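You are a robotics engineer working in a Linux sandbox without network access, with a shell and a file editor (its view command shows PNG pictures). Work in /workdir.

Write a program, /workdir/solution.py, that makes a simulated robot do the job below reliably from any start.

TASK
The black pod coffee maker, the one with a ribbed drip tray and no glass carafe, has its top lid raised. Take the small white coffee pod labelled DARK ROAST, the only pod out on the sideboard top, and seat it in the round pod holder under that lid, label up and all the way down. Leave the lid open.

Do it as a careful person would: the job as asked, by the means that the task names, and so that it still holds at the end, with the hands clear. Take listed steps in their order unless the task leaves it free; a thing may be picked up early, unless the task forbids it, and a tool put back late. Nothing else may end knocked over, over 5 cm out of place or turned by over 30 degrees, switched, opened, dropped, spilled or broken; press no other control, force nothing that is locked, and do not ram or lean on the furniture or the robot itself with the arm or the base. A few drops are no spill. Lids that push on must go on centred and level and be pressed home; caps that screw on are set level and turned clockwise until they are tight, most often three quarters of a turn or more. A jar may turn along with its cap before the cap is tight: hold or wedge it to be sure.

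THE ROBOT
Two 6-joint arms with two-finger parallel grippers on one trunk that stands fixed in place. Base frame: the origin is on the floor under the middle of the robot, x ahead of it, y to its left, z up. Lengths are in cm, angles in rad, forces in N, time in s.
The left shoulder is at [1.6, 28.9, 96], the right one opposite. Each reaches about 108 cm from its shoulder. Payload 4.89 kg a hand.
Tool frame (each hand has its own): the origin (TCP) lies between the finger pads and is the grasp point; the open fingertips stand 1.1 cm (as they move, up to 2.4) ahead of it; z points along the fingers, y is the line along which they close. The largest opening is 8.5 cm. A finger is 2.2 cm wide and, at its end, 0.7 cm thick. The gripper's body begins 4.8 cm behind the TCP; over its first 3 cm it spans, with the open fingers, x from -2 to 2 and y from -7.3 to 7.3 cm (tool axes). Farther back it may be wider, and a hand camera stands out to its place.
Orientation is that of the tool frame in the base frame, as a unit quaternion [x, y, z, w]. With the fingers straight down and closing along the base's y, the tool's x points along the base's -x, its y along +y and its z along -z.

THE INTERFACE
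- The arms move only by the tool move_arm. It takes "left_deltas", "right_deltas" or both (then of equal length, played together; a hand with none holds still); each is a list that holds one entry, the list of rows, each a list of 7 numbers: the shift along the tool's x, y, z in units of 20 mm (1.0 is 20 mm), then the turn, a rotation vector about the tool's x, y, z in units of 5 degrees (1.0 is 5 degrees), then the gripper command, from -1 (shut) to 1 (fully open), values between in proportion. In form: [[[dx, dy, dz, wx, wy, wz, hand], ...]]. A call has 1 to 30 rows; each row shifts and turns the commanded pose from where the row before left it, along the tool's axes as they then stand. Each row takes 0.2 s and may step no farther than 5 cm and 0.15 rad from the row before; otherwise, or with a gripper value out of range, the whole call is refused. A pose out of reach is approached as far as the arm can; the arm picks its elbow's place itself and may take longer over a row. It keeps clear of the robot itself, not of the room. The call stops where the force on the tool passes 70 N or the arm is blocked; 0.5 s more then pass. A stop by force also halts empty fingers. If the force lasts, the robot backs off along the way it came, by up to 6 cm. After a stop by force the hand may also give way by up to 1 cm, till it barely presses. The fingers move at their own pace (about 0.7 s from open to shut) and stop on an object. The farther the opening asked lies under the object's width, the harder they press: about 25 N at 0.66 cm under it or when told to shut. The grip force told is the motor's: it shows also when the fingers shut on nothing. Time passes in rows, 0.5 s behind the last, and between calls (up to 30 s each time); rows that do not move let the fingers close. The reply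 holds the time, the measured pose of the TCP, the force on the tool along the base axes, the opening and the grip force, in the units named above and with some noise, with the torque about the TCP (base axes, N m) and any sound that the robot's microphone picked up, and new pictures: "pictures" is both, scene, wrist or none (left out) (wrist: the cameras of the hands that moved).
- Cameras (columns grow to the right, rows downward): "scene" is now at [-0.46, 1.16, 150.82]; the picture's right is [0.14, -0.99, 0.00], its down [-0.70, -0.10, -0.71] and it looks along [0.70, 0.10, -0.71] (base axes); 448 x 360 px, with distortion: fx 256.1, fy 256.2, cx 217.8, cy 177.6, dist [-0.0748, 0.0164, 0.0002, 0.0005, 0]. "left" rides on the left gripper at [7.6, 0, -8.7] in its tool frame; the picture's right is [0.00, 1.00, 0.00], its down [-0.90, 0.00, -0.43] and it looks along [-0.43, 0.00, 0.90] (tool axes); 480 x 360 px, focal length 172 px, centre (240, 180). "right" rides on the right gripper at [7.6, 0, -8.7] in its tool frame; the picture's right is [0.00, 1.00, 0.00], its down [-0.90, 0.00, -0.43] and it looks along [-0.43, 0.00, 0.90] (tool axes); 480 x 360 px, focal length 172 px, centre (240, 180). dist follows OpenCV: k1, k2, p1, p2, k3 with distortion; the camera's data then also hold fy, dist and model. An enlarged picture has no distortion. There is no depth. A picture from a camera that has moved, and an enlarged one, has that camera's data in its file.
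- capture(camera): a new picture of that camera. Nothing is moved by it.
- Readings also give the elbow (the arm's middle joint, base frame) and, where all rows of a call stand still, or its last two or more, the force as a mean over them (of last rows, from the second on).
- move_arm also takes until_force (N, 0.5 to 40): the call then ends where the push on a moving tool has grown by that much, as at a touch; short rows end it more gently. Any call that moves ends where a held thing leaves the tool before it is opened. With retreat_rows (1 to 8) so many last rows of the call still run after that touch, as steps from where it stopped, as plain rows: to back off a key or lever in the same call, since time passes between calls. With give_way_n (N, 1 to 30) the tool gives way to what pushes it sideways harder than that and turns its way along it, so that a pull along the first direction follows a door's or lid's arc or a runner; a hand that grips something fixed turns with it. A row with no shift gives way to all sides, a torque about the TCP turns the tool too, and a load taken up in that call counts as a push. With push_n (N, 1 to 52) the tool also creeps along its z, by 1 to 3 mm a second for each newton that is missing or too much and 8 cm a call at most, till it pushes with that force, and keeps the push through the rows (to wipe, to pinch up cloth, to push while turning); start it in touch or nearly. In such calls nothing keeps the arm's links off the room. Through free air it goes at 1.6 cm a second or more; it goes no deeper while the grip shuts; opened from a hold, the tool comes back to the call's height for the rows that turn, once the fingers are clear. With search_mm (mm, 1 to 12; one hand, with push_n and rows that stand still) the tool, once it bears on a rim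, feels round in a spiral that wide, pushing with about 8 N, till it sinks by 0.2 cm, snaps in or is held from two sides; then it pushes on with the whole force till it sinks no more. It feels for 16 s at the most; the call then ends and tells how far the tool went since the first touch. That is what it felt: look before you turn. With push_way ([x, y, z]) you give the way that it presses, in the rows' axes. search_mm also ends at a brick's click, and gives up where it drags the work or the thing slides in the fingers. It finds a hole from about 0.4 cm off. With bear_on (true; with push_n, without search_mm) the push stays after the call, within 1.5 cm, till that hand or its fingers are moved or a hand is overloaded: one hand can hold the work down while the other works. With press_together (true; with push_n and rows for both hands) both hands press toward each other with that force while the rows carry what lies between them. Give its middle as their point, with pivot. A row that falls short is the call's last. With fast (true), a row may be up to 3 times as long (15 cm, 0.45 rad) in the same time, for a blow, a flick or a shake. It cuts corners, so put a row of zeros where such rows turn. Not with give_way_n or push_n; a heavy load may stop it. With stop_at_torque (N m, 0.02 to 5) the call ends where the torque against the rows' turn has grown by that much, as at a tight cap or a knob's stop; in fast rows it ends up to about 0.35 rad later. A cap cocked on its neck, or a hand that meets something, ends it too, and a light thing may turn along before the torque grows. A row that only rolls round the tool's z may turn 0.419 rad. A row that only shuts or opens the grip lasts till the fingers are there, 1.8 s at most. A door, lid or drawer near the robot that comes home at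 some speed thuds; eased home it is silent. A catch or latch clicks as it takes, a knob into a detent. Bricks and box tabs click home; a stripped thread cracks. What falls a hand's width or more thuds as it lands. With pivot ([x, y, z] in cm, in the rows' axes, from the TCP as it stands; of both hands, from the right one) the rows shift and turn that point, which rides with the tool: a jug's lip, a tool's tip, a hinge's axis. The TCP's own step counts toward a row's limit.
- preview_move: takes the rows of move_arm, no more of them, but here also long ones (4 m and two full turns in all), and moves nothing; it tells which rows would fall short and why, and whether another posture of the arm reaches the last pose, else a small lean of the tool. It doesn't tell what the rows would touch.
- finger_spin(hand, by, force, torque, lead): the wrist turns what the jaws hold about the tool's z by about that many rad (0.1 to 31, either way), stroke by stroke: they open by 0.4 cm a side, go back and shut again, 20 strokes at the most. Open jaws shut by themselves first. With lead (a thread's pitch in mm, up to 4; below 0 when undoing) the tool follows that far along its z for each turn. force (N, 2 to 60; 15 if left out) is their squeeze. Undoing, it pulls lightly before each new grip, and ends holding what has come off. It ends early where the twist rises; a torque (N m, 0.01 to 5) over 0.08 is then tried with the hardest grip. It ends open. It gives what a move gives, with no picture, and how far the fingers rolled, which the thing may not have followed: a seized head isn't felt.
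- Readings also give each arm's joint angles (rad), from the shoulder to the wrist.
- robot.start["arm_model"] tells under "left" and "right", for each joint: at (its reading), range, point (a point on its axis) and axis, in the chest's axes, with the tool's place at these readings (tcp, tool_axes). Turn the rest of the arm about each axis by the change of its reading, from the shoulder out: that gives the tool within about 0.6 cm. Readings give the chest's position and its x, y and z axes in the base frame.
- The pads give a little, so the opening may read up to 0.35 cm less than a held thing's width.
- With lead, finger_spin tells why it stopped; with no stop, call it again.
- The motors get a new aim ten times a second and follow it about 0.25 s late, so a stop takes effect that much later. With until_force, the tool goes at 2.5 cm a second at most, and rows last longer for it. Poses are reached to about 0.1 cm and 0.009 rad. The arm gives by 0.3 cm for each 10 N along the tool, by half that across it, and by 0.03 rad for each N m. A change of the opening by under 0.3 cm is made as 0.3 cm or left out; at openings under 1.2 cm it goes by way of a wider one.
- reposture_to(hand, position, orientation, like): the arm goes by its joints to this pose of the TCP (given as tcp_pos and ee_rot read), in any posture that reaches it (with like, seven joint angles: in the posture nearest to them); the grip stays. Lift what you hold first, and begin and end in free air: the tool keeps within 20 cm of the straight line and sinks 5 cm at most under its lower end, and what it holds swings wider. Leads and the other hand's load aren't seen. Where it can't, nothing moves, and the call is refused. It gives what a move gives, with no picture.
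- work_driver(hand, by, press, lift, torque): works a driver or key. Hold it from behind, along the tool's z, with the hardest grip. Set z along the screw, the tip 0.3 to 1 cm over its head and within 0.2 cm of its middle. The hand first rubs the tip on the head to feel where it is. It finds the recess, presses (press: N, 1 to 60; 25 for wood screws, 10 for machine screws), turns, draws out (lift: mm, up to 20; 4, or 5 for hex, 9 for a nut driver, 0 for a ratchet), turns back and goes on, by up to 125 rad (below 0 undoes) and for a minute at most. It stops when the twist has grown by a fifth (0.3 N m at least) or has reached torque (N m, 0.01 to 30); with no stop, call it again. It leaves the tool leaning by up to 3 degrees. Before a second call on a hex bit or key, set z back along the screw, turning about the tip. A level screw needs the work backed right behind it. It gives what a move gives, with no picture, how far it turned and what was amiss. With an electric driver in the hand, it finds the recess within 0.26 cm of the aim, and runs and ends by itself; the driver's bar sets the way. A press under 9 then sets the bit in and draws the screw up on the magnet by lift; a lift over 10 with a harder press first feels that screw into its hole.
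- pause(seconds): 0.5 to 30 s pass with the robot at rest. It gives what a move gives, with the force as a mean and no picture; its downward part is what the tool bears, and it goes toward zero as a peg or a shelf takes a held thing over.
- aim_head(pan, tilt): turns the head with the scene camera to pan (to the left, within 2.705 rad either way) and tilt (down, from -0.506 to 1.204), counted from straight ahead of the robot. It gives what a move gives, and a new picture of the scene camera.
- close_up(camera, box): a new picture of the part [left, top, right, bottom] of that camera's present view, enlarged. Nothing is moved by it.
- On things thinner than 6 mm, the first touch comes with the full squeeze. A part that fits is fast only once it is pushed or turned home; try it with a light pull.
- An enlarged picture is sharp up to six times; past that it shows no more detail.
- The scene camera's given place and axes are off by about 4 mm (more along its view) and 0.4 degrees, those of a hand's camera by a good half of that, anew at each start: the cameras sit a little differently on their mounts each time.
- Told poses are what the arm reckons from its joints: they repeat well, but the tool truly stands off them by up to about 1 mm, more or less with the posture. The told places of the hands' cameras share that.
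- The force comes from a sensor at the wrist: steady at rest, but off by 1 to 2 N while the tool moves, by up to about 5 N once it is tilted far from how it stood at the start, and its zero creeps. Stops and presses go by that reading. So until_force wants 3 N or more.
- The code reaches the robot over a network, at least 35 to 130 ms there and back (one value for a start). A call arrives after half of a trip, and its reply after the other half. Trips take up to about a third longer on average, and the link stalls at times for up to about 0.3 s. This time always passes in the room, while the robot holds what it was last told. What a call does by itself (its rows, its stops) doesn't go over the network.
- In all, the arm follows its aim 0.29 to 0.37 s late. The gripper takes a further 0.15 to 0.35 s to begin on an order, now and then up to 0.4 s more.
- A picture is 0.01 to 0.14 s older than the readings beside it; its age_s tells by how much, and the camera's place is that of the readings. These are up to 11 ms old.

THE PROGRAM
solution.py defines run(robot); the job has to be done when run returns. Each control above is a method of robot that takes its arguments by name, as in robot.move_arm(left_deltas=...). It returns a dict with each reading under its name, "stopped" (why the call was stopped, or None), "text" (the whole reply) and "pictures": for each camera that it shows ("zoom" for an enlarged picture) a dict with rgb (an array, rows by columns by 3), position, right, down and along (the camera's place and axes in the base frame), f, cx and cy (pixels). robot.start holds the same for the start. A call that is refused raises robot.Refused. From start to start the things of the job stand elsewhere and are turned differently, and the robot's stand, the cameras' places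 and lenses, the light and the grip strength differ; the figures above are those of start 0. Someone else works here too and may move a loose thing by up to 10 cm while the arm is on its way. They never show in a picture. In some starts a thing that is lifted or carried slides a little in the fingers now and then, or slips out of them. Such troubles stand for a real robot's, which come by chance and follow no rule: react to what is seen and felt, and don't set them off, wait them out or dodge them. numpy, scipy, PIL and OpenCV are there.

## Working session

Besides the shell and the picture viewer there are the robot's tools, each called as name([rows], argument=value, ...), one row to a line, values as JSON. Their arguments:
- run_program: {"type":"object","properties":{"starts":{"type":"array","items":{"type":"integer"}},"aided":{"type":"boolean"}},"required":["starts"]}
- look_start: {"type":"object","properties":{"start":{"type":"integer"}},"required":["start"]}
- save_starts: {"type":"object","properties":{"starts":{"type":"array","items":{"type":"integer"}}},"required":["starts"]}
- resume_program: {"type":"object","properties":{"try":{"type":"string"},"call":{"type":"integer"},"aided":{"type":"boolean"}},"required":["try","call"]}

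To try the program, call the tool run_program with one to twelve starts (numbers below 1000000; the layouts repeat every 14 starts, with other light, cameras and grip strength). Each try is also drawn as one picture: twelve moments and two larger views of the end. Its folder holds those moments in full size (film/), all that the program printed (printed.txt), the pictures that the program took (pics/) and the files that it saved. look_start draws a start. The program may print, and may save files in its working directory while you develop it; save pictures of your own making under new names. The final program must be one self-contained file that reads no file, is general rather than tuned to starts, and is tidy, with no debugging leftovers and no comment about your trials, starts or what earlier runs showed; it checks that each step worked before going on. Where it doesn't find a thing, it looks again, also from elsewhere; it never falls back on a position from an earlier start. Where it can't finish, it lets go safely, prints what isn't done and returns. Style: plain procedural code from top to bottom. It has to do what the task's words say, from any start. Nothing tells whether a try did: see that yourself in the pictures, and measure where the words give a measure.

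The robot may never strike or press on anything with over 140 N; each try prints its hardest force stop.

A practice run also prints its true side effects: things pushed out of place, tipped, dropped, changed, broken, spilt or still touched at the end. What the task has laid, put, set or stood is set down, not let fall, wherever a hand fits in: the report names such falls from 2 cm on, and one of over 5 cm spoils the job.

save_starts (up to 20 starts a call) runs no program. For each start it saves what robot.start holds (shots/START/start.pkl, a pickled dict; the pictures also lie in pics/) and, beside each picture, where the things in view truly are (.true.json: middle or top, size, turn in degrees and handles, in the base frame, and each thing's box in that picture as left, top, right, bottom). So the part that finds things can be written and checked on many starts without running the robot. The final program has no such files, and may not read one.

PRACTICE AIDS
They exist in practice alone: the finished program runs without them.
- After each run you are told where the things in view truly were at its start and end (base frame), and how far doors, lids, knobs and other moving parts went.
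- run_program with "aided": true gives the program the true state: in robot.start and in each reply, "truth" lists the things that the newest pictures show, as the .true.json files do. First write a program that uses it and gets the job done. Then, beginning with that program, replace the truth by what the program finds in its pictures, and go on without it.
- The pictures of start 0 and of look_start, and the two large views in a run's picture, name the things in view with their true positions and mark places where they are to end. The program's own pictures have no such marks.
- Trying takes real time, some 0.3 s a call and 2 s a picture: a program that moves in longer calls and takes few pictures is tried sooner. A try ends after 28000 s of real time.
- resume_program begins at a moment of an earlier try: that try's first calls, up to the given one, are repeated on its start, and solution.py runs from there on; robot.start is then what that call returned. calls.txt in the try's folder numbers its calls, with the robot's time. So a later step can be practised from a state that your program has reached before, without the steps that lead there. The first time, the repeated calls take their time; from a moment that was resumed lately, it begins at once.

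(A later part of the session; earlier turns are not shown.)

```bash
cd /workdir && f() { sed 's/stopped in row/STOP/; s/ (right hand).*//; s/ F \[[^]]*\]//' | grep -v 'set_gap 8.5' | cut -c1-150; }; echo == 84; grep -A9 FAULT runs/025_start84/log.txt | f; echo == 85; grep -A4 FAULT runs/025_start85/log.txt | f; echo == 88; sed -n '/FAULT/,$p' runs/025_start88/log.txt | f | grep -v 'settle\|pod_in_place'; echo == 92; grep -A16 FAULT runs/025_start92/log.txt | f
```

```text
== 84
 FAULT holder offset
 insert:
  move ([68.62, -30.05, 88.07], [0.0, 0.0, 123.0]) err [0.05, 0.01, 0.05] gap 4.96 t 44.7 {'until_force': 8} 
  move ([76.21, 29.83, 110.69], [45.0, 0.0, 123.0]) err [-0.21, 0.04, -0.13] gap 4.96 t 52.4 2.2 
  move ([79.16, 32.81, 107.96], [45.0, 0.0, 123.0]) err [-0.09, 0.01, -0.04] gap 4.96 t 54.0 2.2 
   search -> ([79.75, 33.54, 107.6, -0.0, 0.01], 0.84)
  measure_hold -> ([79.75, 33.54, 107.6], [-0.0, 0.01, 1.0])
  move ([79.18, 32.81, 107.92], [45.0, 0.0, 123.0]) err [0.07, -0.0, 0.04] gap 4.96 t 55.2 {'until_force': 8} 
  move ([79.18, 32.81, 101.64], [45.0, 0.0, 123.0]) err [0.08, -0.01, 4.38] gap 4.96 t 57.1 {'until_force': 4} STOP 1
  move ([79.18, 32.81, 107.92], [45.0, 0.0, 123.0]) err [-0.04, -0.0, -0.03] gap 4.96 t 58.8 {'until_force': 8} 
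== 85
 FAULT drop
 insert:
  move ([61.87, -44.72, 79.14], [-0.0, 0.0, 123.0]) err [0.1, -0.04, 0.06] gap 4.97 t 42.8 2.2 
  move ([68.65, 15.52, 113.43], [46.0, 0.0, 123.0]) err [-0.21, 0.07, -0.17] gap 4.97 t 50.7 2.2 
  move ([74.51, 21.52, 107.98], [46.0, 0.0, 123.0]) err [0.02, 0.0, -0.01] gap 4.97 t 52.5 2.2 
== 88
 FAULT lost
 pick_up:
  find_pod:
   survey:
    move ([54.27, -6.17, 92.94], [1.0, 0.0, 135.0]) err [0.07, -0.05, -0.14] gap 8.53 t 20.9 2.2 
    move ([54.27, -6.17, 89.94], [1.0, 0.0, 135.0]) err [0.06, -0.03, -0.05] gap 8.53 t 22.0 4.4 
    move ([54.56, -22.17, 89.94], [1.0, 0.0, 135.0]) err [-0.05, 0.08, 0.02] gap 8.53 t 24.1 4.4 
     search -> ([68.13, -9.95, 74.34], 0.27)
     search -> ([67.73, -11.3, 74.34], 0.20)
   look_around:
    move ([68.74, -12.48, 90.1], [-30.0, 0.0, 170.0]) err [0.0, -0.07, 0.04] gap 8.53 t 28.4 2.2 
     search -> ([68.54, -20.72, 74.34], 0.11)
    move ([65.2, -10.6, 91.73], [-15.0, 0.0, 165.0]) err [0.04, -0.02, 0.0] gap 8.53 t 31.0 2.2 
     search -> ([65.3, -10.56, 74.34], 0.14)
    move ([59.77, -23.16, 90.07], [30.0, 0.0, 135.0]) err [-0.0, 0.05, 0.02] gap 8.53 t 35.4 2.2 
    move ([59.77, -23.16, 87.07], [30.0, 0.0, 135.0]) err [-0.0, 0.04, -0.03] gap 8.53 t 36.7 2.2 
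     search -> ([70.59, -23.54, 74.34], 0.15)
    move ([64.03, -10.76, 94.73], [-0.0, 0.0, 165.0]) err [-0.13, 0.03, -0.05] gap 8.53 t 40.6 2.2 
    move ([68.03, -10.76, 91.73], [-0.0, 0.0, 165.0]) err [0.09, -0.04, 0.01] gap 8.53 t 42.1 2.2 
     search -> ([69.75, -19.08, 74.34], 0.13)
    move ([66.62, -11.12, 91.73], [30.0, 0.0, 165.0]) err [-0.02, -0.01, 0.02] gap 8.53 t 45.3 2.2 
     search -> ([60.56, -12.5, 74.34], 0.17)
    move ([68.24, -10.11, 91.26], [45.0, 0.0, 160.0]) err [-0.01, -0.04, 0.05] gap 8.53 t 47.6 2.2 
     search -> ([68.95, -9.51, 74.34], 0.13)
    move ([68.19, -7.11, 91.26], [45.0, 0.0, 160.0]) err [0.05, 0.04, -0.04] gap 8.53 t 49.6 2.2 
     search -> ([70.07, -14.99, 74.34], 0.11)
    move ([64.24, -7.07, 94.22], [45.0, 0.0, 160.0]) err [-0.1, 0.01, -0.02] gap 8.53 t 51.8 2.2 
    move ([57.85, -23.99, 82.07], [-0.0, 0.0, 165.0]) err [0.09, 0.03, -0.01] gap 8.53 t 55.1 2.2 
     search -> ([59.65, -18.36, 74.34], 0.16)
    move ([59.77, -36.93, 81.59], [-0.0, 0.0, 155.0]) err [-0.01, -0.12, 0.05] gap 8.53 t 57.4 4.4 
     search -> ([62.27, -41.3, 74.34], 0.84)
    spot_pod -> [62.27, -41.3, 74.34]
    move ([59.54, -41.3, 81.86], [-0.0, 0.0, 160.0]) err [0.02, 0.04, 0.02] gap 8.53 t 59.4 2.2 
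     search -> ([62.24, -41.34, 74.34], 0.80)
    spot_pod -> [62.24, -41.34, 74.34]
   look_around -> True
  best_grip {angles: [0.0, 57.0, 0.0, 0.0], room: 2.17}
  set_gap 6.4 -> 6.4
  move ([56.2, -41.34, 77.26], [0.0, 0.0, 123.0]) err [-0.0, 0.04, 0.0] gap 6.43 t 64.8 2.2 
  move ([58.72, -41.34, 75.63], [0.0, 0.0, 123.0]) err [-0.03, 0.01, 0.0] gap 6.4 t 67.1 {'until_force': 6} 
  move ([61.24, -41.34, 73.99], [0.0, 0.0, 123.0]) err [-0.03, -0.01, -0.01] gap 6.4 t 69.4 {'until_force': 6} 
  set_gap 0.0 -> 5.0
  move ([61.24, -41.34, 76.19], [0.0, 0.0, 123.0]) err [0.04, 0.0, -0.04] gap 5.0 t 73.5 {'until_force': 8} 
 insert:
  move ([57.28, -41.34, 79.15], [0.0, 0.0, 123.0]) err [0.04, 0.01, 0.01] gap 5.0 t 75.8 2.2 
  move ([63.63, 20.37, 113.44], [46.0, 0.0, 123.0]) err [-0.02, -0.01, -0.08] gap 5.0 t 84.0 2.2 
  move ([69.45, 26.41, 107.99], [46.0, 0.0, 123.0]) err [-0.06, 0.03, 0.01] gap 5.0 t 86.0 2.2 
   search -> ([69.97, 27.34, 108.41, -0.06, -0.0], 0.75)
  measure_hold -> ([69.97, 27.34, 108.41], [-0.06, -0.0, 1.0])
  move ([69.43, 26.23, 108.0], [46.0, 0.0, 123.0]) err [0.05, 0.04, 0.02] gap 5.0 t 87.2 {'until_force': 8} 
  move ([69.43, 26.23, 100.93], [46.0, 0.0, 123.0]) err [0.02, 0.04, 1.84] gap 5.0 t 90.4 {'until_force': 4} STOP 2
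  move ([69.45, 26.27, 102.92], [46.0, 0.0, 123.0]) err [-0.02, -0.08, 0.03] gap 5.0 t 91.5 4.4 
  set_gap 5.6 -> 5.64
  move ([69.43, 26.21, 107.04], [47.0, 0.0, 123.0]) err [-0.02, 0.01, -0.06] gap 5.68 t 94.3 2.2 
 check_seat:
   move ([69.12, 26.07, 109.84], [46.0, 0.0, 123.0]) err [0.02, -0.04, -0.03] gap 5.68 t 95.7 4.4 
   move ([66.68, 23.54, 115.34], [46.0, 0.0, 123.0]) err [0.06, 0.0, 0.03] gap 8.53 t 98.9 4.4 
   search -> ([70.82, 27.47, 101.47, -0.03, 0.0], 0.83)
  seated_label -> ([70.82, 27.47, 101.47], 1.87)
 check_seat -> True
 withdraw:
  move ([28.0, -48.0, 120.0], [-0.0, 0.0, 180.0]) err [0.03, -0.02, -0.06] gap 8.53 t 104.1 4.4 
 real time 194
== 92
  FAULT proud
  press:
   set_gap 0.0 -> 0.0
   move ([74.02, 31.24, 107.68], [45.0, 0.0, 123.0]) err [-0.02, -0.02, -0.01] gap 0.0 t 63.9 4.4 
   move ([74.02, 31.24, 103.51], [45.0, 0.0, 123.0]) err [0.03, -0.04, 0.27] gap 0.0 t 66.5 {'until_force': 5} 
   move ([74.02, 31.24, 107.68], [45.0, 0.0, 123.0]) err [0.01, -0.04, -0.21] gap 0.0 t 67.7 2.2 
   move ([74.06, 31.07, 109.78], [45.0, 0.0, 123.0]) err [0.04, 0.04, -0.06] gap 0.0 t 69.0 4.4 
   move ([71.57, 28.58, 115.28], [45.0, 0.0, 123.0]) err [-0.0, 0.02, 0.01] gap 8.5 t 72.5 4.4 
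   search -> ([74.98, 32.18, 101.48, 0.01, 0.0], 0.88)
  seated_label -> ([74.98, 32.18, 101.48], 0.45)
 check_seat -> True
 withdraw:
  move ([28.0, -48.0, 120.0], [-0.0, 0.0, 180.0]) err [0.41, -0.25, -0.27] gap 8.5 t 78.0 4.4 
 real time 150
```

```bash
cd /workdir && cat mk.sh && wc -l final.py && sed -n 1,330p final.py
```

```text
#!/bin/bash
cd /workdir; if [ "$1" = dev ]; then cat final.py tmp/tail.py > solution.py; else cp final.py solution.py; fi; python3 -c "import solution"
939 final.py
"""Seats the coffee pod, label up, in the holder of the open pod coffee maker.

Things are found by fitting models of their edges to the pictures: roughly with the head camera, then exactly with
the camera of the right hand, which does the work. The hand has to lean far back to fit under the raised lid, so the
pod is gripped with that lean. A pod that stands too close to its neighbours for this is first brought forward.

Lengths are in cm and angles in degrees. A pose is a pair of a position and a matrix of axes.
"""
import cv2
import numpy as np
from scipy.spatial.transform import Rotation

UP = np.array([0.0, 0.0, 1.0])
OPEN = 8.5                                  # widest gap of the fingers
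HOLDING = 4.4                               # least gap with the pod between the fingers
CAMERA = np.array([7.6, 0.0, -8.7])         # in the tool frame
SHOULDER = np.array([6.0, -42.0, 96.0])     # where the right arm's plane turns
UPPER_ARM, FOREARM, WRIST_SIDE, WRIST_BACK, HAND_LENGTH = 42.5, 39.2, 12.7, 10.0, 24.2
PARKED = {"left": np.array([30.0, 45.0, 120.0]), "right": np.array([28.0, -48.0, 120.0])}
HEAD_POSES = [(0.0, 0.72), (-0.15, 0.78), (0.15, 0.66), (-0.35, 0.72), (0.35, 0.72)]    # pan and tilt, in rad

POD_RADIUS, POD_HEIGHT = 2.5, 4.4
DECK_HEIGHT = 31.4                          # of the holder's rim over the machine's foot
SEAT_HEADING, SEAT_LEAN = 45.0, 57.0        # the fingers go into two corners of the square holder
SHARP, SOFT = 0.8, 2.0                      # blur of the edges, in pixels
MOST_STEPS = 20


class Setback(Exception):
    """A step did not work, and can be tried again."""


class Unfinished(Exception):
    """The job cannot be finished."""


# ---------------------------------------------------------------- geometry and search

def unit(v):
    return v / np.linalg.norm(v, axis=-1, keepdims=True)


def turned(yaw):
    return Rotation.from_rotvec(np.multiply.outer(yaw, UP), degrees=True).as_matrix()


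def tipped(slopes):
    """Upright directions, tipped by these slopes along x and y."""
    return unit(np.column_stack([slopes, np.ones(len(slopes))]))


def tool_axes(heading, lean, roll=0.0):
    """Fingers that point down, swung by lean toward the heading and rolled sideways."""
    angles = np.stack(np.broadcast_arrays(heading, roll, 180.0 - lean), axis=-1)
    return Rotation.from_euler("ZXY", angles, degrees=True).as_matrix()


def grid(*ranges):
    """All combinations of values; each range is (first, last, step) or a single value."""
    values = [np.arange(r[0], r[1] + r[2] / 2, r[2]) if np.ndim(r) else r for r in ranges]
    return np.stack(np.meshgrid(*values), axis=-1).reshape(-1, len(ranges))


def refine(score, start, spread, rounds, count):
    """Climbs a score by sampling ever closer around the best trials. Gives the best trial and its score."""
    random = np.random.default_rng(0)
    best = mean = np.array(start, float)
    spread = np.array(spread, float)
    for _ in range(rounds):
        trials = np.vstack([best, mean + spread * random.standard_normal((count, len(mean)))])
        scores = score(trials)
        elite = trials[np.argsort(-scores)[:count // 10]]
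        best, mean, spread = elite[0], elite.mean(axis=0), 0.3 * spread + 0.7 * elite.std(axis=0)
    return best, scores.max()


def settle(score, start, spread):
    """Refines a rough place on soft edges, then on sharp ones."""
    rough, _ = refine(lambda trials: score(trials, SOFT), start, spread, 6, 250)
    return refine(lambda trials: score(trials, SHARP), rough, 0.3 * np.array(spread), 7, 200)


def search(score, places, spread, candidates=5):
    """The best of many places and its score; the best few that lie apart are each refined."""
    if len(places) == 0:
        return None, -np.inf
    scores = np.concatenate([score(places[i:i + 3000], SOFT) for i in range(0, len(places), 3000)])
    found = []
    for _ in range(candidates):
        best = places[np.argmax(scores)]
        found.append(settle(score, best, spread))
        scores[np.linalg.norm(places - best, axis=1) < 3] = -np.inf
    return max(found, key=lambda result: result[1])


# ---------------------------------------------------------------- what the things look like

def stroke(corners, sign=0, step=0.5):
    """Edge samples (point, tangent, sign) along a polyline. Sign 1: its left is the brighter; 0: either side."""
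    corners = np.array(corners, float)
    samples = []
    for a, b in zip(corners, corners[1:]):
        n = max(1, round(np.linalg.norm(b - a) / step))
        samples += [[*(a + (b - a) * (i + 0.5) / n), *unit(b - a), sign] for i in range(n)]
    return np.array(samples)


def arc(radius, z, first, last, sign=0, step=0.5):
    a = np.radians(np.linspace(first, last, 2 + int(np.radians(last - first) * radius / step)))
    return stroke(np.column_stack([radius * np.cos(a), radius * np.sin(a), np.full(len(a), z)]), sign, np.inf)


def outline(x, y, z, sign=0, step=0.5):
    """A rectangle; two of x, y and z are ranges."""
    order = iter(([0, 1, 1, 0, 0], [0, 0, 1, 1, 0]))
    return stroke(np.column_stack([np.take(c, next(order)) if np.ndim(c) else [c] * 5 for c in (x, y, z)]), sign, step)


def mirrored(*parts):
    edges = np.vstack(parts)
    return np.vstack([edges, edges * [1, -1, 1, 1, -1, 1, -1]])


def box(x, y, z):
    return np.mean([x, y, z], axis=1), np.ptp([x, y, z], axis=1) / 2


def cylinder(radius, low, high):
    return (low + high) / 2 * UP, np.array([radius, (high - low) / 2])


# The pod, about the middle of its label, x toward the camera.
POD_BODY = np.vstack([mirrored(stroke([[0, 1.85, -4.3], [0, 2.17, -0.4]], 1, 0.2)),
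                      arc(1.8, -POD_HEIGHT, -80, 80, 1, 0.2)])
POD_RIM_NEAR = arc(2.43, 0, -70, 70, -1, 0.2)
POD_RIM_SIDES = mirrored(arc(2.65, -0.05, 60, 115, 1, 0.3))
POD_RING = np.vstack([arc(2.17, 0, 0, 360, 1), arc(1.9, 0, 0, 360, -1)])
POD_LABEL = np.vstack([POD_RING, POD_RIM_NEAR[::2]])

# The open fingers, in the tool frame.
FINGERS = mirrored(outline(1.1, (4.38, 4.94), (-2.6, 1.0), 0, 0.15),
                   stroke([[1.1, 4.2, 1.0], [-1.0, 4.2, 1.0], [-1.0, 4.2, -2.6]], 0, 0.3))

# The pod machine, about the middle of its holder's rim, x toward its back: from afar, from close by, and its bulk.
MACHINE = np.vstack([
    outline((-2.75, 2.75), (-2.75, 2.75), -0.1, -1, 0.8),
    mirrored(stroke([[13, 2.75, 0], [-5.7, 2.75, 0], [-5.7, 2.75, -4.1]], 0, 1.8),
             stroke([[13, 6.6, -0.1], [-5.6, 6.6, -0.1], [-5.6, 0, -0.1]], 0, 2)),
    outline((-5.5, 5.5), (-5.5, 5.5), -28.8, 1, 1.2),                                           # drip tray
    *[stroke([[1.4 * i, -4.7, -28.8], [1.4 * i, 4.7, -28.8]], 0, 2.5) for i in range(-3, 4)],   # its ribs
    outline(-7, (10.35, 13.65), (-5.25, -3.75), 0, 1.0)])                                       # display
DECK = np.vstack([
    stroke([[2.7, -2.4, -0.2], [2.7, 2.4, -0.2]], -1, 0.15), stroke([[-2.9, 2.4, 0], [-2.9, -2.4, 0]], -1, 0.15),
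    stroke([[2.4, 2.7, -0.35], [-2.4, 2.7, -0.35]], -1, 0.3), stroke([[-2.4, -3.05, 0], [2.4, -3.05, 0]], -1, 0.3),
    stroke([[13, 3, 0], [-5.4, 3, 0]], 1, 0.6), stroke([[-5, -6.5, -0.1], [13, -6.5, -0.1]], -1, 0.8),
    stroke([[3, -2.75, 0], [13, -2.75, 0]]), stroke([[-3, -2.75, 0], [-5.4, -2.75, 0]], 0, 0.3),
    stroke([[13, 6.6, -0.1], [-5.8, 6.6, -0.1], [-5.8, -6, -0.1]], 0, 0.8)])
MACHINE_BULK = [box((-5.8, 21), (-6.8, 16), (-DECK_HEIGHT, 0)), box((-9.3, 0), (7, 16), (-DECK_HEIGHT, 0)),
                box((-8, 21), (-8, 16), (-DECK_HEIGHT, -28)), box((13, 20), (-7, 7), (0, 24))]

# The sideboard, about a point of its front edge.
FRONT_EDGE = np.vstack([stroke([[0.1, 20, -0.4], [0.1, -20, -0.4]], 1, 1),
                        stroke([[0.3, 20, -2.3], [0.3, -20, -2.3]], 0, 2)])
SIDEBOARD = box((-0.2, 45), (-200, 200), (-100, 0))

# What the hand has to steer round: edges, the least score that counts as seen, and bulk. The origin lies on the
# sideboard, at the front left corner or, for a jar, in the middle.
NEIGHBOURS = {
    "toaster oven": (np.vstack([
        stroke([[0.2, -0.5, 2.1], [0.2, -36, 2.1]], 1, 1.5), outline(0.1, (-20, -16.5), (3.0, 3.9), -1, 0.45),
        stroke([[0.9, -3.8, 27], [0.9, -3.8, 5.4], [0.9, -33.6, 5.4], [0.9, -33.6, 27]], 0, 2),
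        stroke([[1.1, -0.15, 2.5], [1.1, -0.15, 30]], 1, 1.5), stroke([[20, 0, 30.9], [1, 0, 30.9]], 1, 2),
        stroke([[-4.3, -4.5, 28.7], [-4.3, -32, 28.7]], 1, 2.5), stroke([[0.2, -1, 30.4], [0.2, -36, 30.4]], 1, 3)]),
        0.47, [box((0, 33), (-44.5, 0), (0, 31.5)), box((-4.5, 0), (-32.2, -4.2), (28.2, 29.6)),
               box((-2, 0), (-44, -36), (6, 30)), box((3, 33), (-44, 0), (31, 36))]),
    "drip coffee maker": (np.vstack([
        stroke([[0.1, 14, 3.5], [0.1, 1, 3.5]], 1, 1), stroke([[0, 14, 0.3], [0, 1, 0.3]], -1, 1.5),
        stroke([[1.4, -0.3, 6], [1.4, -0.3, 38]], -1, 2), stroke([[1, 10, 39.6], [1, 2, 39.6]], 1, 1),
        stroke([[0.5, 9.5, 21.9], [0.5, 1.5, 21.9]], 1, 1), outline(0.5, (3.05, 7.85), (28.85, 30.75), 0, 1),
        outline(-1, (5, 6), (9, 12), -1, 0.4)]),
        0.45, [box((-0.2, 19.5), (-0.2, 29), (0, 40)), box((-1.3, 0.5), (4.8, 6.2), (8.5, 12.5))]),
    "spice jar": (np.vstack([
        arc(2.0, 10, 0, 360, 1, 0.7), mirrored(stroke([[0, 2.2, 1.8], [0, 2.2, 5]], 1)),
        arc(2.2, 1.6, -70, 70, 1, 0.4), arc(2.2, 5.3, -70, 70, -1, 0.4)]),
        0.68, [cylinder(2.2, 0, 10.1)]),
    "coffee jar": (np.vstack([
        arc(3.85, 18.1, 90, 270, 1, 1), arc(3.85, 14.6, -70, 70, 1, 1),
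        mirrored(stroke([[0, 3.75, 15.3], [0, 3.75, 17.9]], 1)),
        arc(4.5, 2.6, -80, 80, 1, 0.8), arc(4.5, 4.4, -80, 80, -1, 0.8), arc(4.5, 9.7, -80, 80, 0, 0.8)]),
        0.52, [cylinder(4.5, 0, 18.1)])}


# ---------------------------------------------------------------- fitting edges to pictures

def camera_axes(picture):
    return np.column_stack([picture["right"], picture["down"], picture["along"]])


def edge_map(rgb, blur):
    """For each pixel: the direction in which it gets brighter, and the lie of its edges whatever their sign."""
    rgb = rgb.astype(np.float32)
    level = cv2.GaussianBlur(0.5 * rgb.min(axis=2) + 0.5 * rgb.mean(axis=2), (0, 0), blur)
    gain = blur / 8 / (cv2.GaussianBlur(level, (0, 0), 6) + 12)
    gx, gy = (gain * cv2.Sobel(level, cv2.CV_32F, *order) for order in ((1, 0), (0, 1)))
    size = np.sqrt(gx ** 2 + gy ** 2 + 0.08 ** 2)
    gx, gy = gx / size, gy / size
    return np.dstack([gx, gy, cv2.GaussianBlur(np.dstack([gx ** 2 - gy ** 2, 2 * gx * gy]), (0, 0), blur)])


def stitched(tiles):
    """Joins the edges of enlarged parts of one view."""
    f = tiles[0]["f"]
    corners = np.array([np.subtract(corner, (tile["cx"], tile["cy"])) * f / tile["f"]
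                        for tile in tiles for corner in ((0, 0), tile["rgb"].shape[1::-1])])
    centre, (width, height) = -corners.min(axis=0), np.ptp(corners, axis=0).astype(int).tolist()
    edges = {blur: np.zeros((height, width, 4), np.float32) for blur in (SHARP, SOFT)}
    for tile in tiles:
        scale = f / tile["f"]
        warp = np.column_stack([scale * np.eye(2), centre - scale * np.array([tile["cx"], tile["cy"]])])
        for blur, joined in edges.items():
            cv2.warpAffine(edge_map(tile["rgb"], blur), warp, (width, height), joined, borderMode=cv2.BORDER_TRANSPARENT)
    return dict(tiles[0], edges=edges, cx=centre[0], cy=centre[1])


def match(view, edges, origins, axes, blur):
    """How well a view agrees with a model, for each place of the model: about 0 for not at all, 1 at best."""
    camera = camera_axes(view)
    turn = (np.swapaxes(axes, -1, -2) @ camera).astype(np.float32)
    edges = edges.astype(np.float32)
    points = ((origins - view["position"]) @ camera).astype(np.float32)[:, None] + edges[:, :3] @ turn
    depth = np.maximum(points[..., 2], 0.1)
    x, y = points[..., 0] / depth, points[..., 1] / depth
    tx, ty, tz = np.moveaxis(edges[:, 3:6] @ turn, -1, 0)
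    nx, ny = ty - y * tz, x * tz - tx
    length = np.hypot(nx, ny) + 1e-6
    nx, ny = nx / length, ny / length
    f, cx, cy = (float(view[key]) for key in ("f", "cx", "cy"))
    seen = cv2.remap(view["edges"][blur], f * x + cx - 0.5, f * y + cy - 0.5, cv2.INTER_LINEAR)
    signed = edges[:, 6] * (nx * seen[..., 0] + ny * seen[..., 1])
    either = (nx ** 2 - ny ** 2) * seen[..., 2] + 2 * nx * ny * seen[..., 3]
    return np.where(edges[:, 6] == 0, either, signed).mean(axis=1)


def facing(view, origins, axis):
    """Axes for a round thing, with x toward the camera."""
    y = unit(np.cross(axis, view["position"] - origins))
    return np.stack([np.cross(y, axis), y, np.broadcast_to(axis, y.shape)], axis=-1)


def pod_edges(view, top):
    """The edges of the pod that show in a view: the higher the camera, the more label and the less body."""
    eye = (view["position"] - top) @ facing(view, top, UP)
    share = -POD_BODY[:, 2:3] / (max(eye[2], 0.1) - POD_BODY[:, 2:3])
    at_rim_level = POD_BODY[:, :2] + share * (eye[:2] - POD_BODY[:, :2])
    parts = [POD_BODY[np.linalg.norm(at_rim_level, axis=1) > POD_RADIUS + 0.25], POD_RIM_NEAR]
    parts += [part for part, slope in ((POD_RING, 0.3), (POD_RIM_SIDES, 0.6)) if eye[2] > slope * eye[0]]
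    return np.vstack(parts)


def placed_score(views, edges, axes):
    """Scores places (x, y, z) of a model with known axes or, without axes, of an upright round one."""
    return lambda places, blur: np.mean([
        match(view, edges, places, facing(view, places, UP) if axes is None else axes, blur) for view in views], axis=0)


def turned_score(views, edges):
    """Scores places (x, y, z, yaw) of a model."""
    return lambda places, blur: np.mean([
        match(view, edges, places[:, :3], turned(places[:, 3]), blur) for view in views], axis=0)


def pod_score(views, edges=None):
    """Scores places of the pod's label: (x, y, z) for an upright pod, or with two slopes for one that may be tipped."""
    def in_view(view, places, blur):
        tops, axis = places[:, :3], tipped(places[:, 3:]) if places.shape[1] > 3 else UP
        model = pod_edges(view, tops.mean(axis=0)) if edges is None else edges
        return match(view, model, tops, facing(view, tops, axis), blur)
    return lambda places, blur: np.mean([in_view(view, places, blur) for view in views], axis=0)


def neighbour_score(views, name, axes):
    return placed_score(views, NEIGHBOURS[name][0], None if name.endswith("jar") else axes)


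def favouring(score, expected, weights):
    """Lowers a score with the distance from the expected place."""
    return lambda places, blur: score(places, blur) - (places - expected) ** 2 @ weights


# ---------------------------------------------------------------- the arm's bulk and the room around it

def chain(a, b, count, radius):
    return np.column_stack([np.linspace(a, b, count), np.full(count, radius)])


def hoop(reach, z, count, radius):
    a = np.linspace(0, 2 * np.pi, count, endpoint=False)
    return np.column_stack([reach * np.cos(a), reach * np.sin(a), np.full(count, z), np.full(count, radius)])


def finger_spheres(gap):
    """Spheres (x, y, z, radius) in the tool frame that fill the fingers and their links."""
    side, tip = gap / 2, 2.4 - 1.3 * (gap / OPEN) ** 2.6
    parts = [chain([x, side + 0.35, tip - 0.3], [x, side + 0.35, tip - 3.5], 6, 0.4) for x in (-0.8, 0, 0.8)]
    parts.append(chain([0, side + 0.65, tip - 1.2], [0, side + 0.65, tip - 4.2], 5, 0.8))
    for x in (-1, 1):
        parts.append(chain([0.7 * x, side + 0.7, tip - 4.9], [0.7 * x, side + 2.4, tip - 5.0], 3, 0.8))
        parts.append(chain([0.7 * x, side + 2.4, tip - 5.0], [0.7 * x, 5.2 + 0.3 * side, -8.4], 6, 0.85))
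        parts.append(chain([1.3 * x, side + 0.7, tip - 4.9], [1.3 * x, 1.3, -8.0], 6, 0.75))
    finger = np.vstack(parts)
    return np.vstack([finger, finger * [1, -1, 1, 1], chain([0, -2.6, -8.6], [0, 2.6, -8.6], 3, 2.2)])


def hand_spheres(gap):
    body = [hoop(4.5, -8.4, 20, 0.7), hoop(3.5, -9.9, 12, 1.7), chain([0, 0, -12.2], [0, 0, -21.0], 4, 5.2)]
    camera = [[x, y, z, 0.8] for x, z in ((8.15, -8.45), (8.7, -9.6), (7.55, -10.15), (7.0, -9.0)) for y in (-0.6, 0.6)]
    return np.vstack([finger_spheres(gap), *body, chain([4.5, 0, -12.0], [6.5, 0, -11.0], 2, 0.9), camera])


def loaded_spheres(grip):
    """The hand with the pod in it."""
    pod = np.vstack([hoop(2.2, -0.2, 12, 0.3), hoop(1.6, -4.1, 12, 0.3)])
    pod[:, :3] = grip["hold"] + pod[:, :3] @ grip["pose"][1]
    return np.vstack([hand_spheres(2 * POD_RADIUS), pod])


def arm_points(p, axes):
    """Points along the right arm's links for tool poses, and whether each pose is well within its joints' ranges."""
    z = axes[..., 2]
    wrist = p - HAND_LENGTH * z
```

```bash
cd /workdir && sed -n 330,640p final.py
```

```text
    wrist = p - HAND_LENGTH * z
    offset = wrist - SHOULDER
    swing = np.arctan2(offset[:, 1], offset[:, 0])
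    swing -= np.arcsin(np.minimum(1, WRIST_SIDE / np.hypot(offset[:, 0], offset[:, 1])))
    out = np.column_stack([np.cos(swing), np.sin(swing), np.zeros(len(p))])
    side = np.cross(UP, out)
    ahead = unit(np.cross(z, side))
    knuckle = wrist - WRIST_BACK * ahead
    cuff = knuckle - WRIST_SIDE * side
    span = np.linalg.norm(cuff - SHOULDER, axis=1)
    bend = np.arccos(np.clip((span ** 2 - UPPER_ARM ** 2 - FOREARM ** 2) / (2 * UPPER_ARM * FOREARM), -1, 1))
    rise = np.arctan2(cuff[:, 2] - SHOULDER[2], np.sum((cuff - SHOULDER) * out, axis=1))
    rise += np.arctan2(FOREARM * np.sin(bend), UPPER_ARM + FOREARM * np.cos(bend))
    elbow = SHOULDER + UPPER_ARM * (np.cos(rise)[:, None] * out + np.sin(rise)[:, None] * UP)
    pitch = np.pi / 2 - rise + bend + np.arctan2(ahead[:, 2], np.sum(ahead * out, axis=1))
    roll = np.arccos(np.clip(-np.sum(axes[..., 0] * ahead, axis=1), -1, 1))
    within = (bend > 0.2) & (bend < 2.65) & (pitch < 4.65) & (roll < 2.9) & (np.abs(np.sum(z * side, axis=1)) < 0.9)
    links = [(wrist + 3 * z, wrist - 3 * z, 3), (wrist, knuckle - 3 * ahead, 5),
             (knuckle, cuff - 3 * side, 6), (cuff, elbow, 10)]
    return np.concatenate([np.linspace(a, b, count, axis=1) for a, b, count in links], axis=1), within


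def distance(points, solids):
    """From each point to the nearest solid: a box (three half sizes) or an upright cylinder (two)."""
    nearest = np.full(points.shape[:-1], np.inf)
    for centre, axes, half in solids:
        q = np.abs((points - centre) @ axes)
        if len(half) == 2:
            q = np.stack([np.hypot(q[..., 0], q[..., 1]), q[..., 2]], axis=-1)
        q = q - half
        nearest = np.minimum(nearest, np.linalg.norm(np.maximum(q, 0), axis=-1) + np.minimum(q.max(axis=-1), 0))
    return nearest


def clearance(p, axes, spheres, solids):
    """The room left around hand and arm at each pose."""
    hand = p[:, None] + spheres[:, :3] @ axes.transpose(0, 2, 1)
    arm, within = arm_points(p, axes)
    room = np.minimum((distance(hand, solids) - spheres[:, 3]).min(axis=1), distance(arm, solids).min(axis=1) - 5.0)
    return np.where(within, room, -np.inf)


def sight(eyes, targets, solids):
    """By how much the lines of sight miss all solids."""
    return distance(np.linspace(*np.broadcast_arrays(eyes, targets), 25), solids).min(axis=0)


def place_of(job, name):
    return job["holder"] + job["axes"] @ job["offsets"][name]


def first_guess(job):
    """Where the head saw the pod, or else a place by the sideboard's edge from which to begin looking."""
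    return place_of(job, "pod") if "pod" in job["offsets"] else place_of(job, "edge") + [3, 0, POD_HEIGHT]


def obstacles(job, with_pod=False):
    """The solids of all that was found. Beyond the things that are known, the sideboard counts as crowded."""
    def at(origin, parts):
        return [(origin + job["axes"] @ centre, job["axes"], half) for centre, half in parts]

    solids = [solid for name, (_, _, bulk) in NEIGHBOURS.items() if name in job["offsets"]
              for solid in at(place_of(job, name), bulk)]
    edge = place_of(job, "edge")
    known = [centre[1] + way * half[-2] - edge[1] for centre, _, half in solids for way in (-1, 1)]
    known += [first_guess(job)[1] - edge[1] + reach for reach in (-16, 16)]
    crowded = [box((1, 45), (-200, min(known) + 4), (0, 25)), box((1, 45), (max(known) - 4, 200), (0, 25))]
    solids += at(edge, [SIDEBOARD, *crowded]) + at(job["holder"], MACHINE_BULK)
    return solids + at(job["pod"], [cylinder(POD_RADIUS, -POD_HEIGHT, 0)] if with_pod else [])


def standing_places(job, step):
    """Wherever the label of a pod that stands on the sideboard may be."""
    places = place_of(job, "edge") + grid((0, 16, step), (-80, 80, step), POD_HEIGHT) @ job["axes"].T
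    return places[distance(places, obstacles(job)) > POD_RADIUS - 0.6]


# ---------------------------------------------------------------- planning

def between(a, b, step):
    """Poses along the straight way from a to b."""
    turn = Rotation.from_matrix(a[1].T @ b[1]).as_rotvec()
    count = 2 + int(max(np.linalg.norm(b[0] - a[0]), 32 * np.linalg.norm(turn)) / step)
    share = np.linspace(0, 1, count)[:, None]
    return a[0] + share * (b[0] - a[0]), a[1] @ Rotation.from_rotvec(share * turn).as_matrix()


def backed(pose, by):
    return pose[0] - by * pose[1][:, 2], pose[1]


def raised(pose, by):
    return pose[0] + by * UP, pose[1]


def route(start, goal, spheres, solids):
    """A short and roomy way that leaves the start, crosses over and comes in to the goal, as three poses."""
    def room(a, b, step):
        return clearance(*between(a, b, step), spheres, solids)

    def exits(end):
        least = min(room(end, end, 1.0)[0], 1.5) - 0.15
        vias = [(end[0] + [-back, 0, up], end[1]) for back in (0, 4, 9, 16) for up in (0, 3, 7, 12, 20, 28)]
        vias += [backed(end, by) for by in (5, 10, 16)]
        return [via for via in vias if room(end, via, 0.8).min() >= least]

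    arrivals = exits(goal)
    ways = [(np.linalg.norm(np.diff([start[0], a[0], b[0], goal[0]], axis=0), axis=1).sum() + 1, a, b)
            for a in exits(start) for b in arrivals]
    best, least_cost = None, np.inf
    for length, a, b in sorted(ways, key=lambda way: way[0]):
        if length >= least_cost:
            break
        if room(a, b, 4.0).min() > 0.2:
            tightest = room(a, b, 1.0).min()
            cost = length * (1 + max(0.0, 2 - tightest))
            if tightest > 0.2 and cost < least_cost:
                best, least_cost = [a, b, goal], cost
    if best is None:
        raise Setback("there is no free way for the arm")
    return best


def grip_poses(tops, grips, shallow):
    """Tool poses that hold the pod by its rim, for grips (heading, lean, roll, shift across the fingers).

    The rim lies high on the pads, so that the pod can slide some way before it would drop.
    """
    lean = np.radians(grips[:, 1])
    holds = np.column_stack([grips[:, 3] - 0.9 * np.sin(lean), 0 * lean, 1.9 + shallow - 2.2 * np.cos(lean)])
    axes = tool_axes(*grips[:, :3].T)
    return tops - 0.1 * UP - np.einsum("nij,nj->ni", axes, holds), axes


def best_grip(job, low, high, gap, shallow):
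    """The grip within these bounds with the most room on the way in, and unlike those that failed at this place."""
    solids, spheres = obstacles(job), hand_spheres(gap)
    failed = [angles for top, angles in job["failed_grips"] if np.linalg.norm(top - job["pod"]) < 1.0]

    def room(grips, backs):
        p, axes = grip_poses(job["pod"], grips, shallow)
        return np.min([clearance(p - back * axes[..., 2], axes, spheres, solids) for back in backs], axis=0)

    def merit(grips, backs=(0, 2, 5)):
        grips = np.clip(grips, low, high)
        repeats = sum(0.6 * np.exp(-np.sum((grips - angles) ** 2, axis=1) / 200) for angles in failed)
        return np.minimum(room(grips, backs), 1.5) - np.abs(grips) @ [0.002, 0, 0.015, 0.3] - repeats

    grips = np.random.default_rng(0).uniform(low, high, (1500, 4))
    tried = [refine(merit, grip, np.subtract(high, low) / 14, 4, 40) for grip in grips[np.argsort(-merit(grips, [0]))[:4]]]
    best = np.clip(max(tried, key=lambda result: result[1])[0], low, high)[None]
    (p,), (axes,) = grip_poses(job["pod"], best, shallow)
    return {"angles": best[0], "pose": (p, axes), "hold": (job["pod"] - p) @ axes, "gap": gap,
            "room": room(best, range(7))[0], "seats": best[0, 1] == SEAT_LEAN}


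def choose_grip(job):
    """The grip that can seat the pod where there is room for it, else a steeper one that only brings it forward."""
    grip = best_grip(job, [-45, SEAT_LEAN, 0, 0], [45, SEAT_LEAN, 0, 0], 6.4, 0.0)
    if grip["room"] < 0.6:
        grip = best_grip(job, [-110, 0, -14, -0.5], [80, 50, 14, 0.7], 5.8, 0.6)
    if grip["room"] < -0.4:
        raise Setback("there is no room for the fingers around the pod")
    return grip


def choose_lookout(job):
    """A pose close to the pod from which the hand's camera has a free, steep view of it."""
    solids = obstacles(job)
    heading, lean, back = grid((-90, 75, 15), (5, 45, 5), (8, 18, 2)).T
    axes = tool_axes(heading, lean)
    p = job["pod"] - back[:, None] * axes[..., 2]
    merit = np.minimum(sight(p + axes @ CAMERA, job["pod"] - 2 * UP, solids), 2.2)
    merit += 2 * np.minimum(clearance(p, axes, hand_spheres(OPEN), solids), 2.0)
    best = np.argmax(merit - 0.002 * np.abs(heading) - 0.01 * np.abs(lean - 15) - 0.03 * back)
    return p[best], axes[best]


def choose_spot(job):
    """The nearest place on the sideboard where the held pod can be stood and then gripped for seating."""
    grip, solids = job["grip"], obstacles(job)
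    edge = place_of(job, "edge")
    along = (job["pod"] - edge) @ job["axes"][:, 1]
    tops = edge + grid((3, 6, 0.5), (along - 30, along + 30, 1), POD_HEIGHT) @ job["axes"].T
    axes = np.repeat(grip["pose"][1][None], len(tops), axis=0)
    seating = grip_poses(tops, np.tile([0, SEAT_LEAN, 0, 0], (len(tops), 1)), 0.0)
    room = np.min([clearance(tops - axes @ grip["hold"], axes, hand_spheres(grip["gap"]), solids),
                   clearance(*seating, hand_spheres(6.4), solids), distance(tops, solids) - POD_RADIUS], axis=0)
    best = np.argmax(np.minimum(room, 1.4) - 0.02 * np.linalg.norm(tops - job["pod"], axis=1))
    return tops[best] if room[best] > 0.5 else job["pod"]


# ---------------------------------------------------------------- moving and looking

def tool_pose(job, hand="right"):
    return np.array(job["now"][hand + "_tcp_pos"], float), Rotation.from_quat(job["now"][hand + "_ee_rot"]).as_matrix()


def move(job, goal, step=4.4, hand="right", **options):
    """Moves straight to a pose, with the fingers' gap as it was last set. Tells whether nothing stopped the move."""
    p, axes = between(tool_pose(job, hand), goal, step)
    shifts = np.einsum("nij,ni->nj", axes[:-1], np.diff(p, axis=0)) / 2
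    turns = Rotation.from_matrix(axes[:-1].transpose(0, 2, 1) @ axes[1:]).as_rotvec(degrees=True) / 5
    rows = [[*row, 2 * job["gap"] / OPEN - 1] for row in np.hstack([shifts, turns]).tolist() + [[0] * 6]]
    for first in range(0, len(rows), 30):
        job["now"] = job["robot"].move_arm(**{hand + "_deltas": [rows[first:first + 30]]}, **options)
        if job["now"]["stopped"]:
            return False
    return True


def set_gap(job, gap):
    if gap != job["gap"]:
        job["gap"] = gap
        job["now"] = job["robot"].move_arm(right_deltas=[[[0] * 6 + [2 * gap / OPEN - 1]]])


def check_hold(job):
    """Notices a pod that has left the fingers; it is then looked for under the hand."""
    if job["grip"] and job["now"]["right_finger_gap"] < HOLDING:
        p, axes = tool_pose(job)
        below = np.append((p + axes @ job["grip"]["hold"])[:2], job["pod"][2])
        job.update(grip=None, pod=below, let_go_in_holder=np.linalg.norm((below - job["holder"])[:2]) < 5)
        raise Setback("the pod slipped out of the fingers")


def travel(job, goal):
    """Takes the hand to a pose around all obstacles: slowly, and feeling its way, where it is tight."""
    spheres = loaded_spheres(job["grip"]) if job["grip"] else hand_spheres(job["gap"])
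    solids = obstacles(job, with_pod=not job["grip"])
    here = tool_pose(job)
    for pose in route(here, goal, spheres, solids):
        if np.allclose(pose[0], here[0]) and np.allclose(pose[1], here[1]):
            continue
        room = clearance(*between(here, pose, 1.0), spheres, solids).min()
        arrived = move(job, pose, until_force=8) if room < 1.2 else move(job, pose, 2.2 if room < 3 else 4.4)
        check_hold(job)
        if not arrived:
            stop = tool_pose(job)
            move(job, (stop[0] + 2 * unit(here[0] - stop[0] + 0.01 * UP), stop[1]), until_force=8)
            raise Setback("the arm was stopped on its way")
        here = pose
    if np.linalg.norm(tool_pose(job)[0] - goal[0]) > 1.0:
        raise Setback("the arm did not reach its goal")


def park(job):
    travel(job, (PARKED["right"], tool_axes(0, 0)))


def head_view(job, pan, tilt):
    """An enlarged strip across the head camera's view."""
    scene = job["robot"].aim_head(pan=pan, tilt=tilt)["pictures"]["scene"]
    tiles = []
    for across in (-0.44, 0, 0.44):
        corners = np.tile([scene["cx"], scene["cy"]], 2) + scene["f"] * np.array([across - 0.35, -0.28, across + 0.35, 0.28])
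        tiles.append(job["robot"].close_up(camera="scene", box=corners.astype(int).tolist())["pictures"]["zoom"])
    return stitched(tiles)


def hand_view(job):
    """The edges in a picture of the right hand's camera: all of them, and those that the fingers do not cover."""
    view = dict(job["robot"].capture(camera="right")["pictures"]["right"], tool=tool_pose(job))
    p, axes = view["tool"]
    view["position"] = view["position"] - axes @ job["mount_error"]
    spheres = finger_spheres(job["now"]["right_finger_gap"])
    free = np.ones(view["rgb"].shape[:2] + (1,), np.float32)
    for (x, y, z), radius in zip((p + spheres[:, :3] @ axes.T - view["position"]) @ camera_axes(view), spheres[:, 3]):
        scale = view["f"] / z
        cv2.circle(free, (round(view["cx"] + scale * x), round(view["cy"] + scale * y)), round(scale * radius), 0, -1)
    view["all_edges"] = {blur: edge_map(view["rgb"], blur) for blur in (SHARP, SOFT)}
    view["edges"] = {blur: edges * free for blur, edges in view["all_edges"].items()}
    return view


def calibrate(job, views):
    """Corrects the hand camera's place, for these views and later ones, by where it sees the open fingers."""
    def score(shifts, blur):
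        return np.mean([match(dict(view, edges=view["all_edges"]), FINGERS, view["tool"][0] + shifts @ view["tool"][1].T,
                              view["tool"][1], blur) for view in views], axis=0)

    error, fit = settle(score, np.zeros(3), [0.35] * 3)
    if fit > 0.25:
        job["mount_error"] = job["mount_error"] + error
        for view in views:
            view["position"] = view["position"] - view["tool"][1] @ error


# ---------------------------------------------------------------- finding the things

def scan(job, pan, tilt):
    """Looks with the head. Gives the machine's place (x, y, z, yaw) and the offsets from it of all else that is seen."""
    views = [head_view(job, pan, tilt)]
    within_reach = grid((50, 100, 0.7), (-40, 60, 0.7), (85, 117, 4))
    rough, _ = search(placed_score(views, MACHINE, np.eye(3)), within_reach, [0.8, 0.6, 0.8])
    machine, fit = settle(turned_score(views, MACHINE), [*rough, 0], [0.5, 0.3, 0.5, 3])
    if fit < 0.42:
        return None, {}
    holder, axes = machine[:3], turned(machine[3])
    in_front = holder + grid((-35, -8, 0.2), (-60, 0, 10), -DECK_HEIGHT) @ axes.T
    on_top = holder + grid((-30, 25, 0.4), (-110, 30, 0.4), -DECK_HEIGHT) @ axes.T
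    wanted = [("edge", placed_score(views, FRONT_EDGE, axes), in_front, 0.2),
              ("pod", pod_score(views), on_top + POD_HEIGHT * UP, 0.45)]
    wanted += [(name, neighbour_score(views, name, axes), on_top, least) for name, (_, least, _) in NEIGHBOURS.items()]
    offsets = {}
    for name, score, places, least in wanted:
        place, fit = search(score, places, [0.3, 0.3, 0])
        if fit > least:
            offsets[name] = (place - holder) @ axes
    return machine, offsets
```

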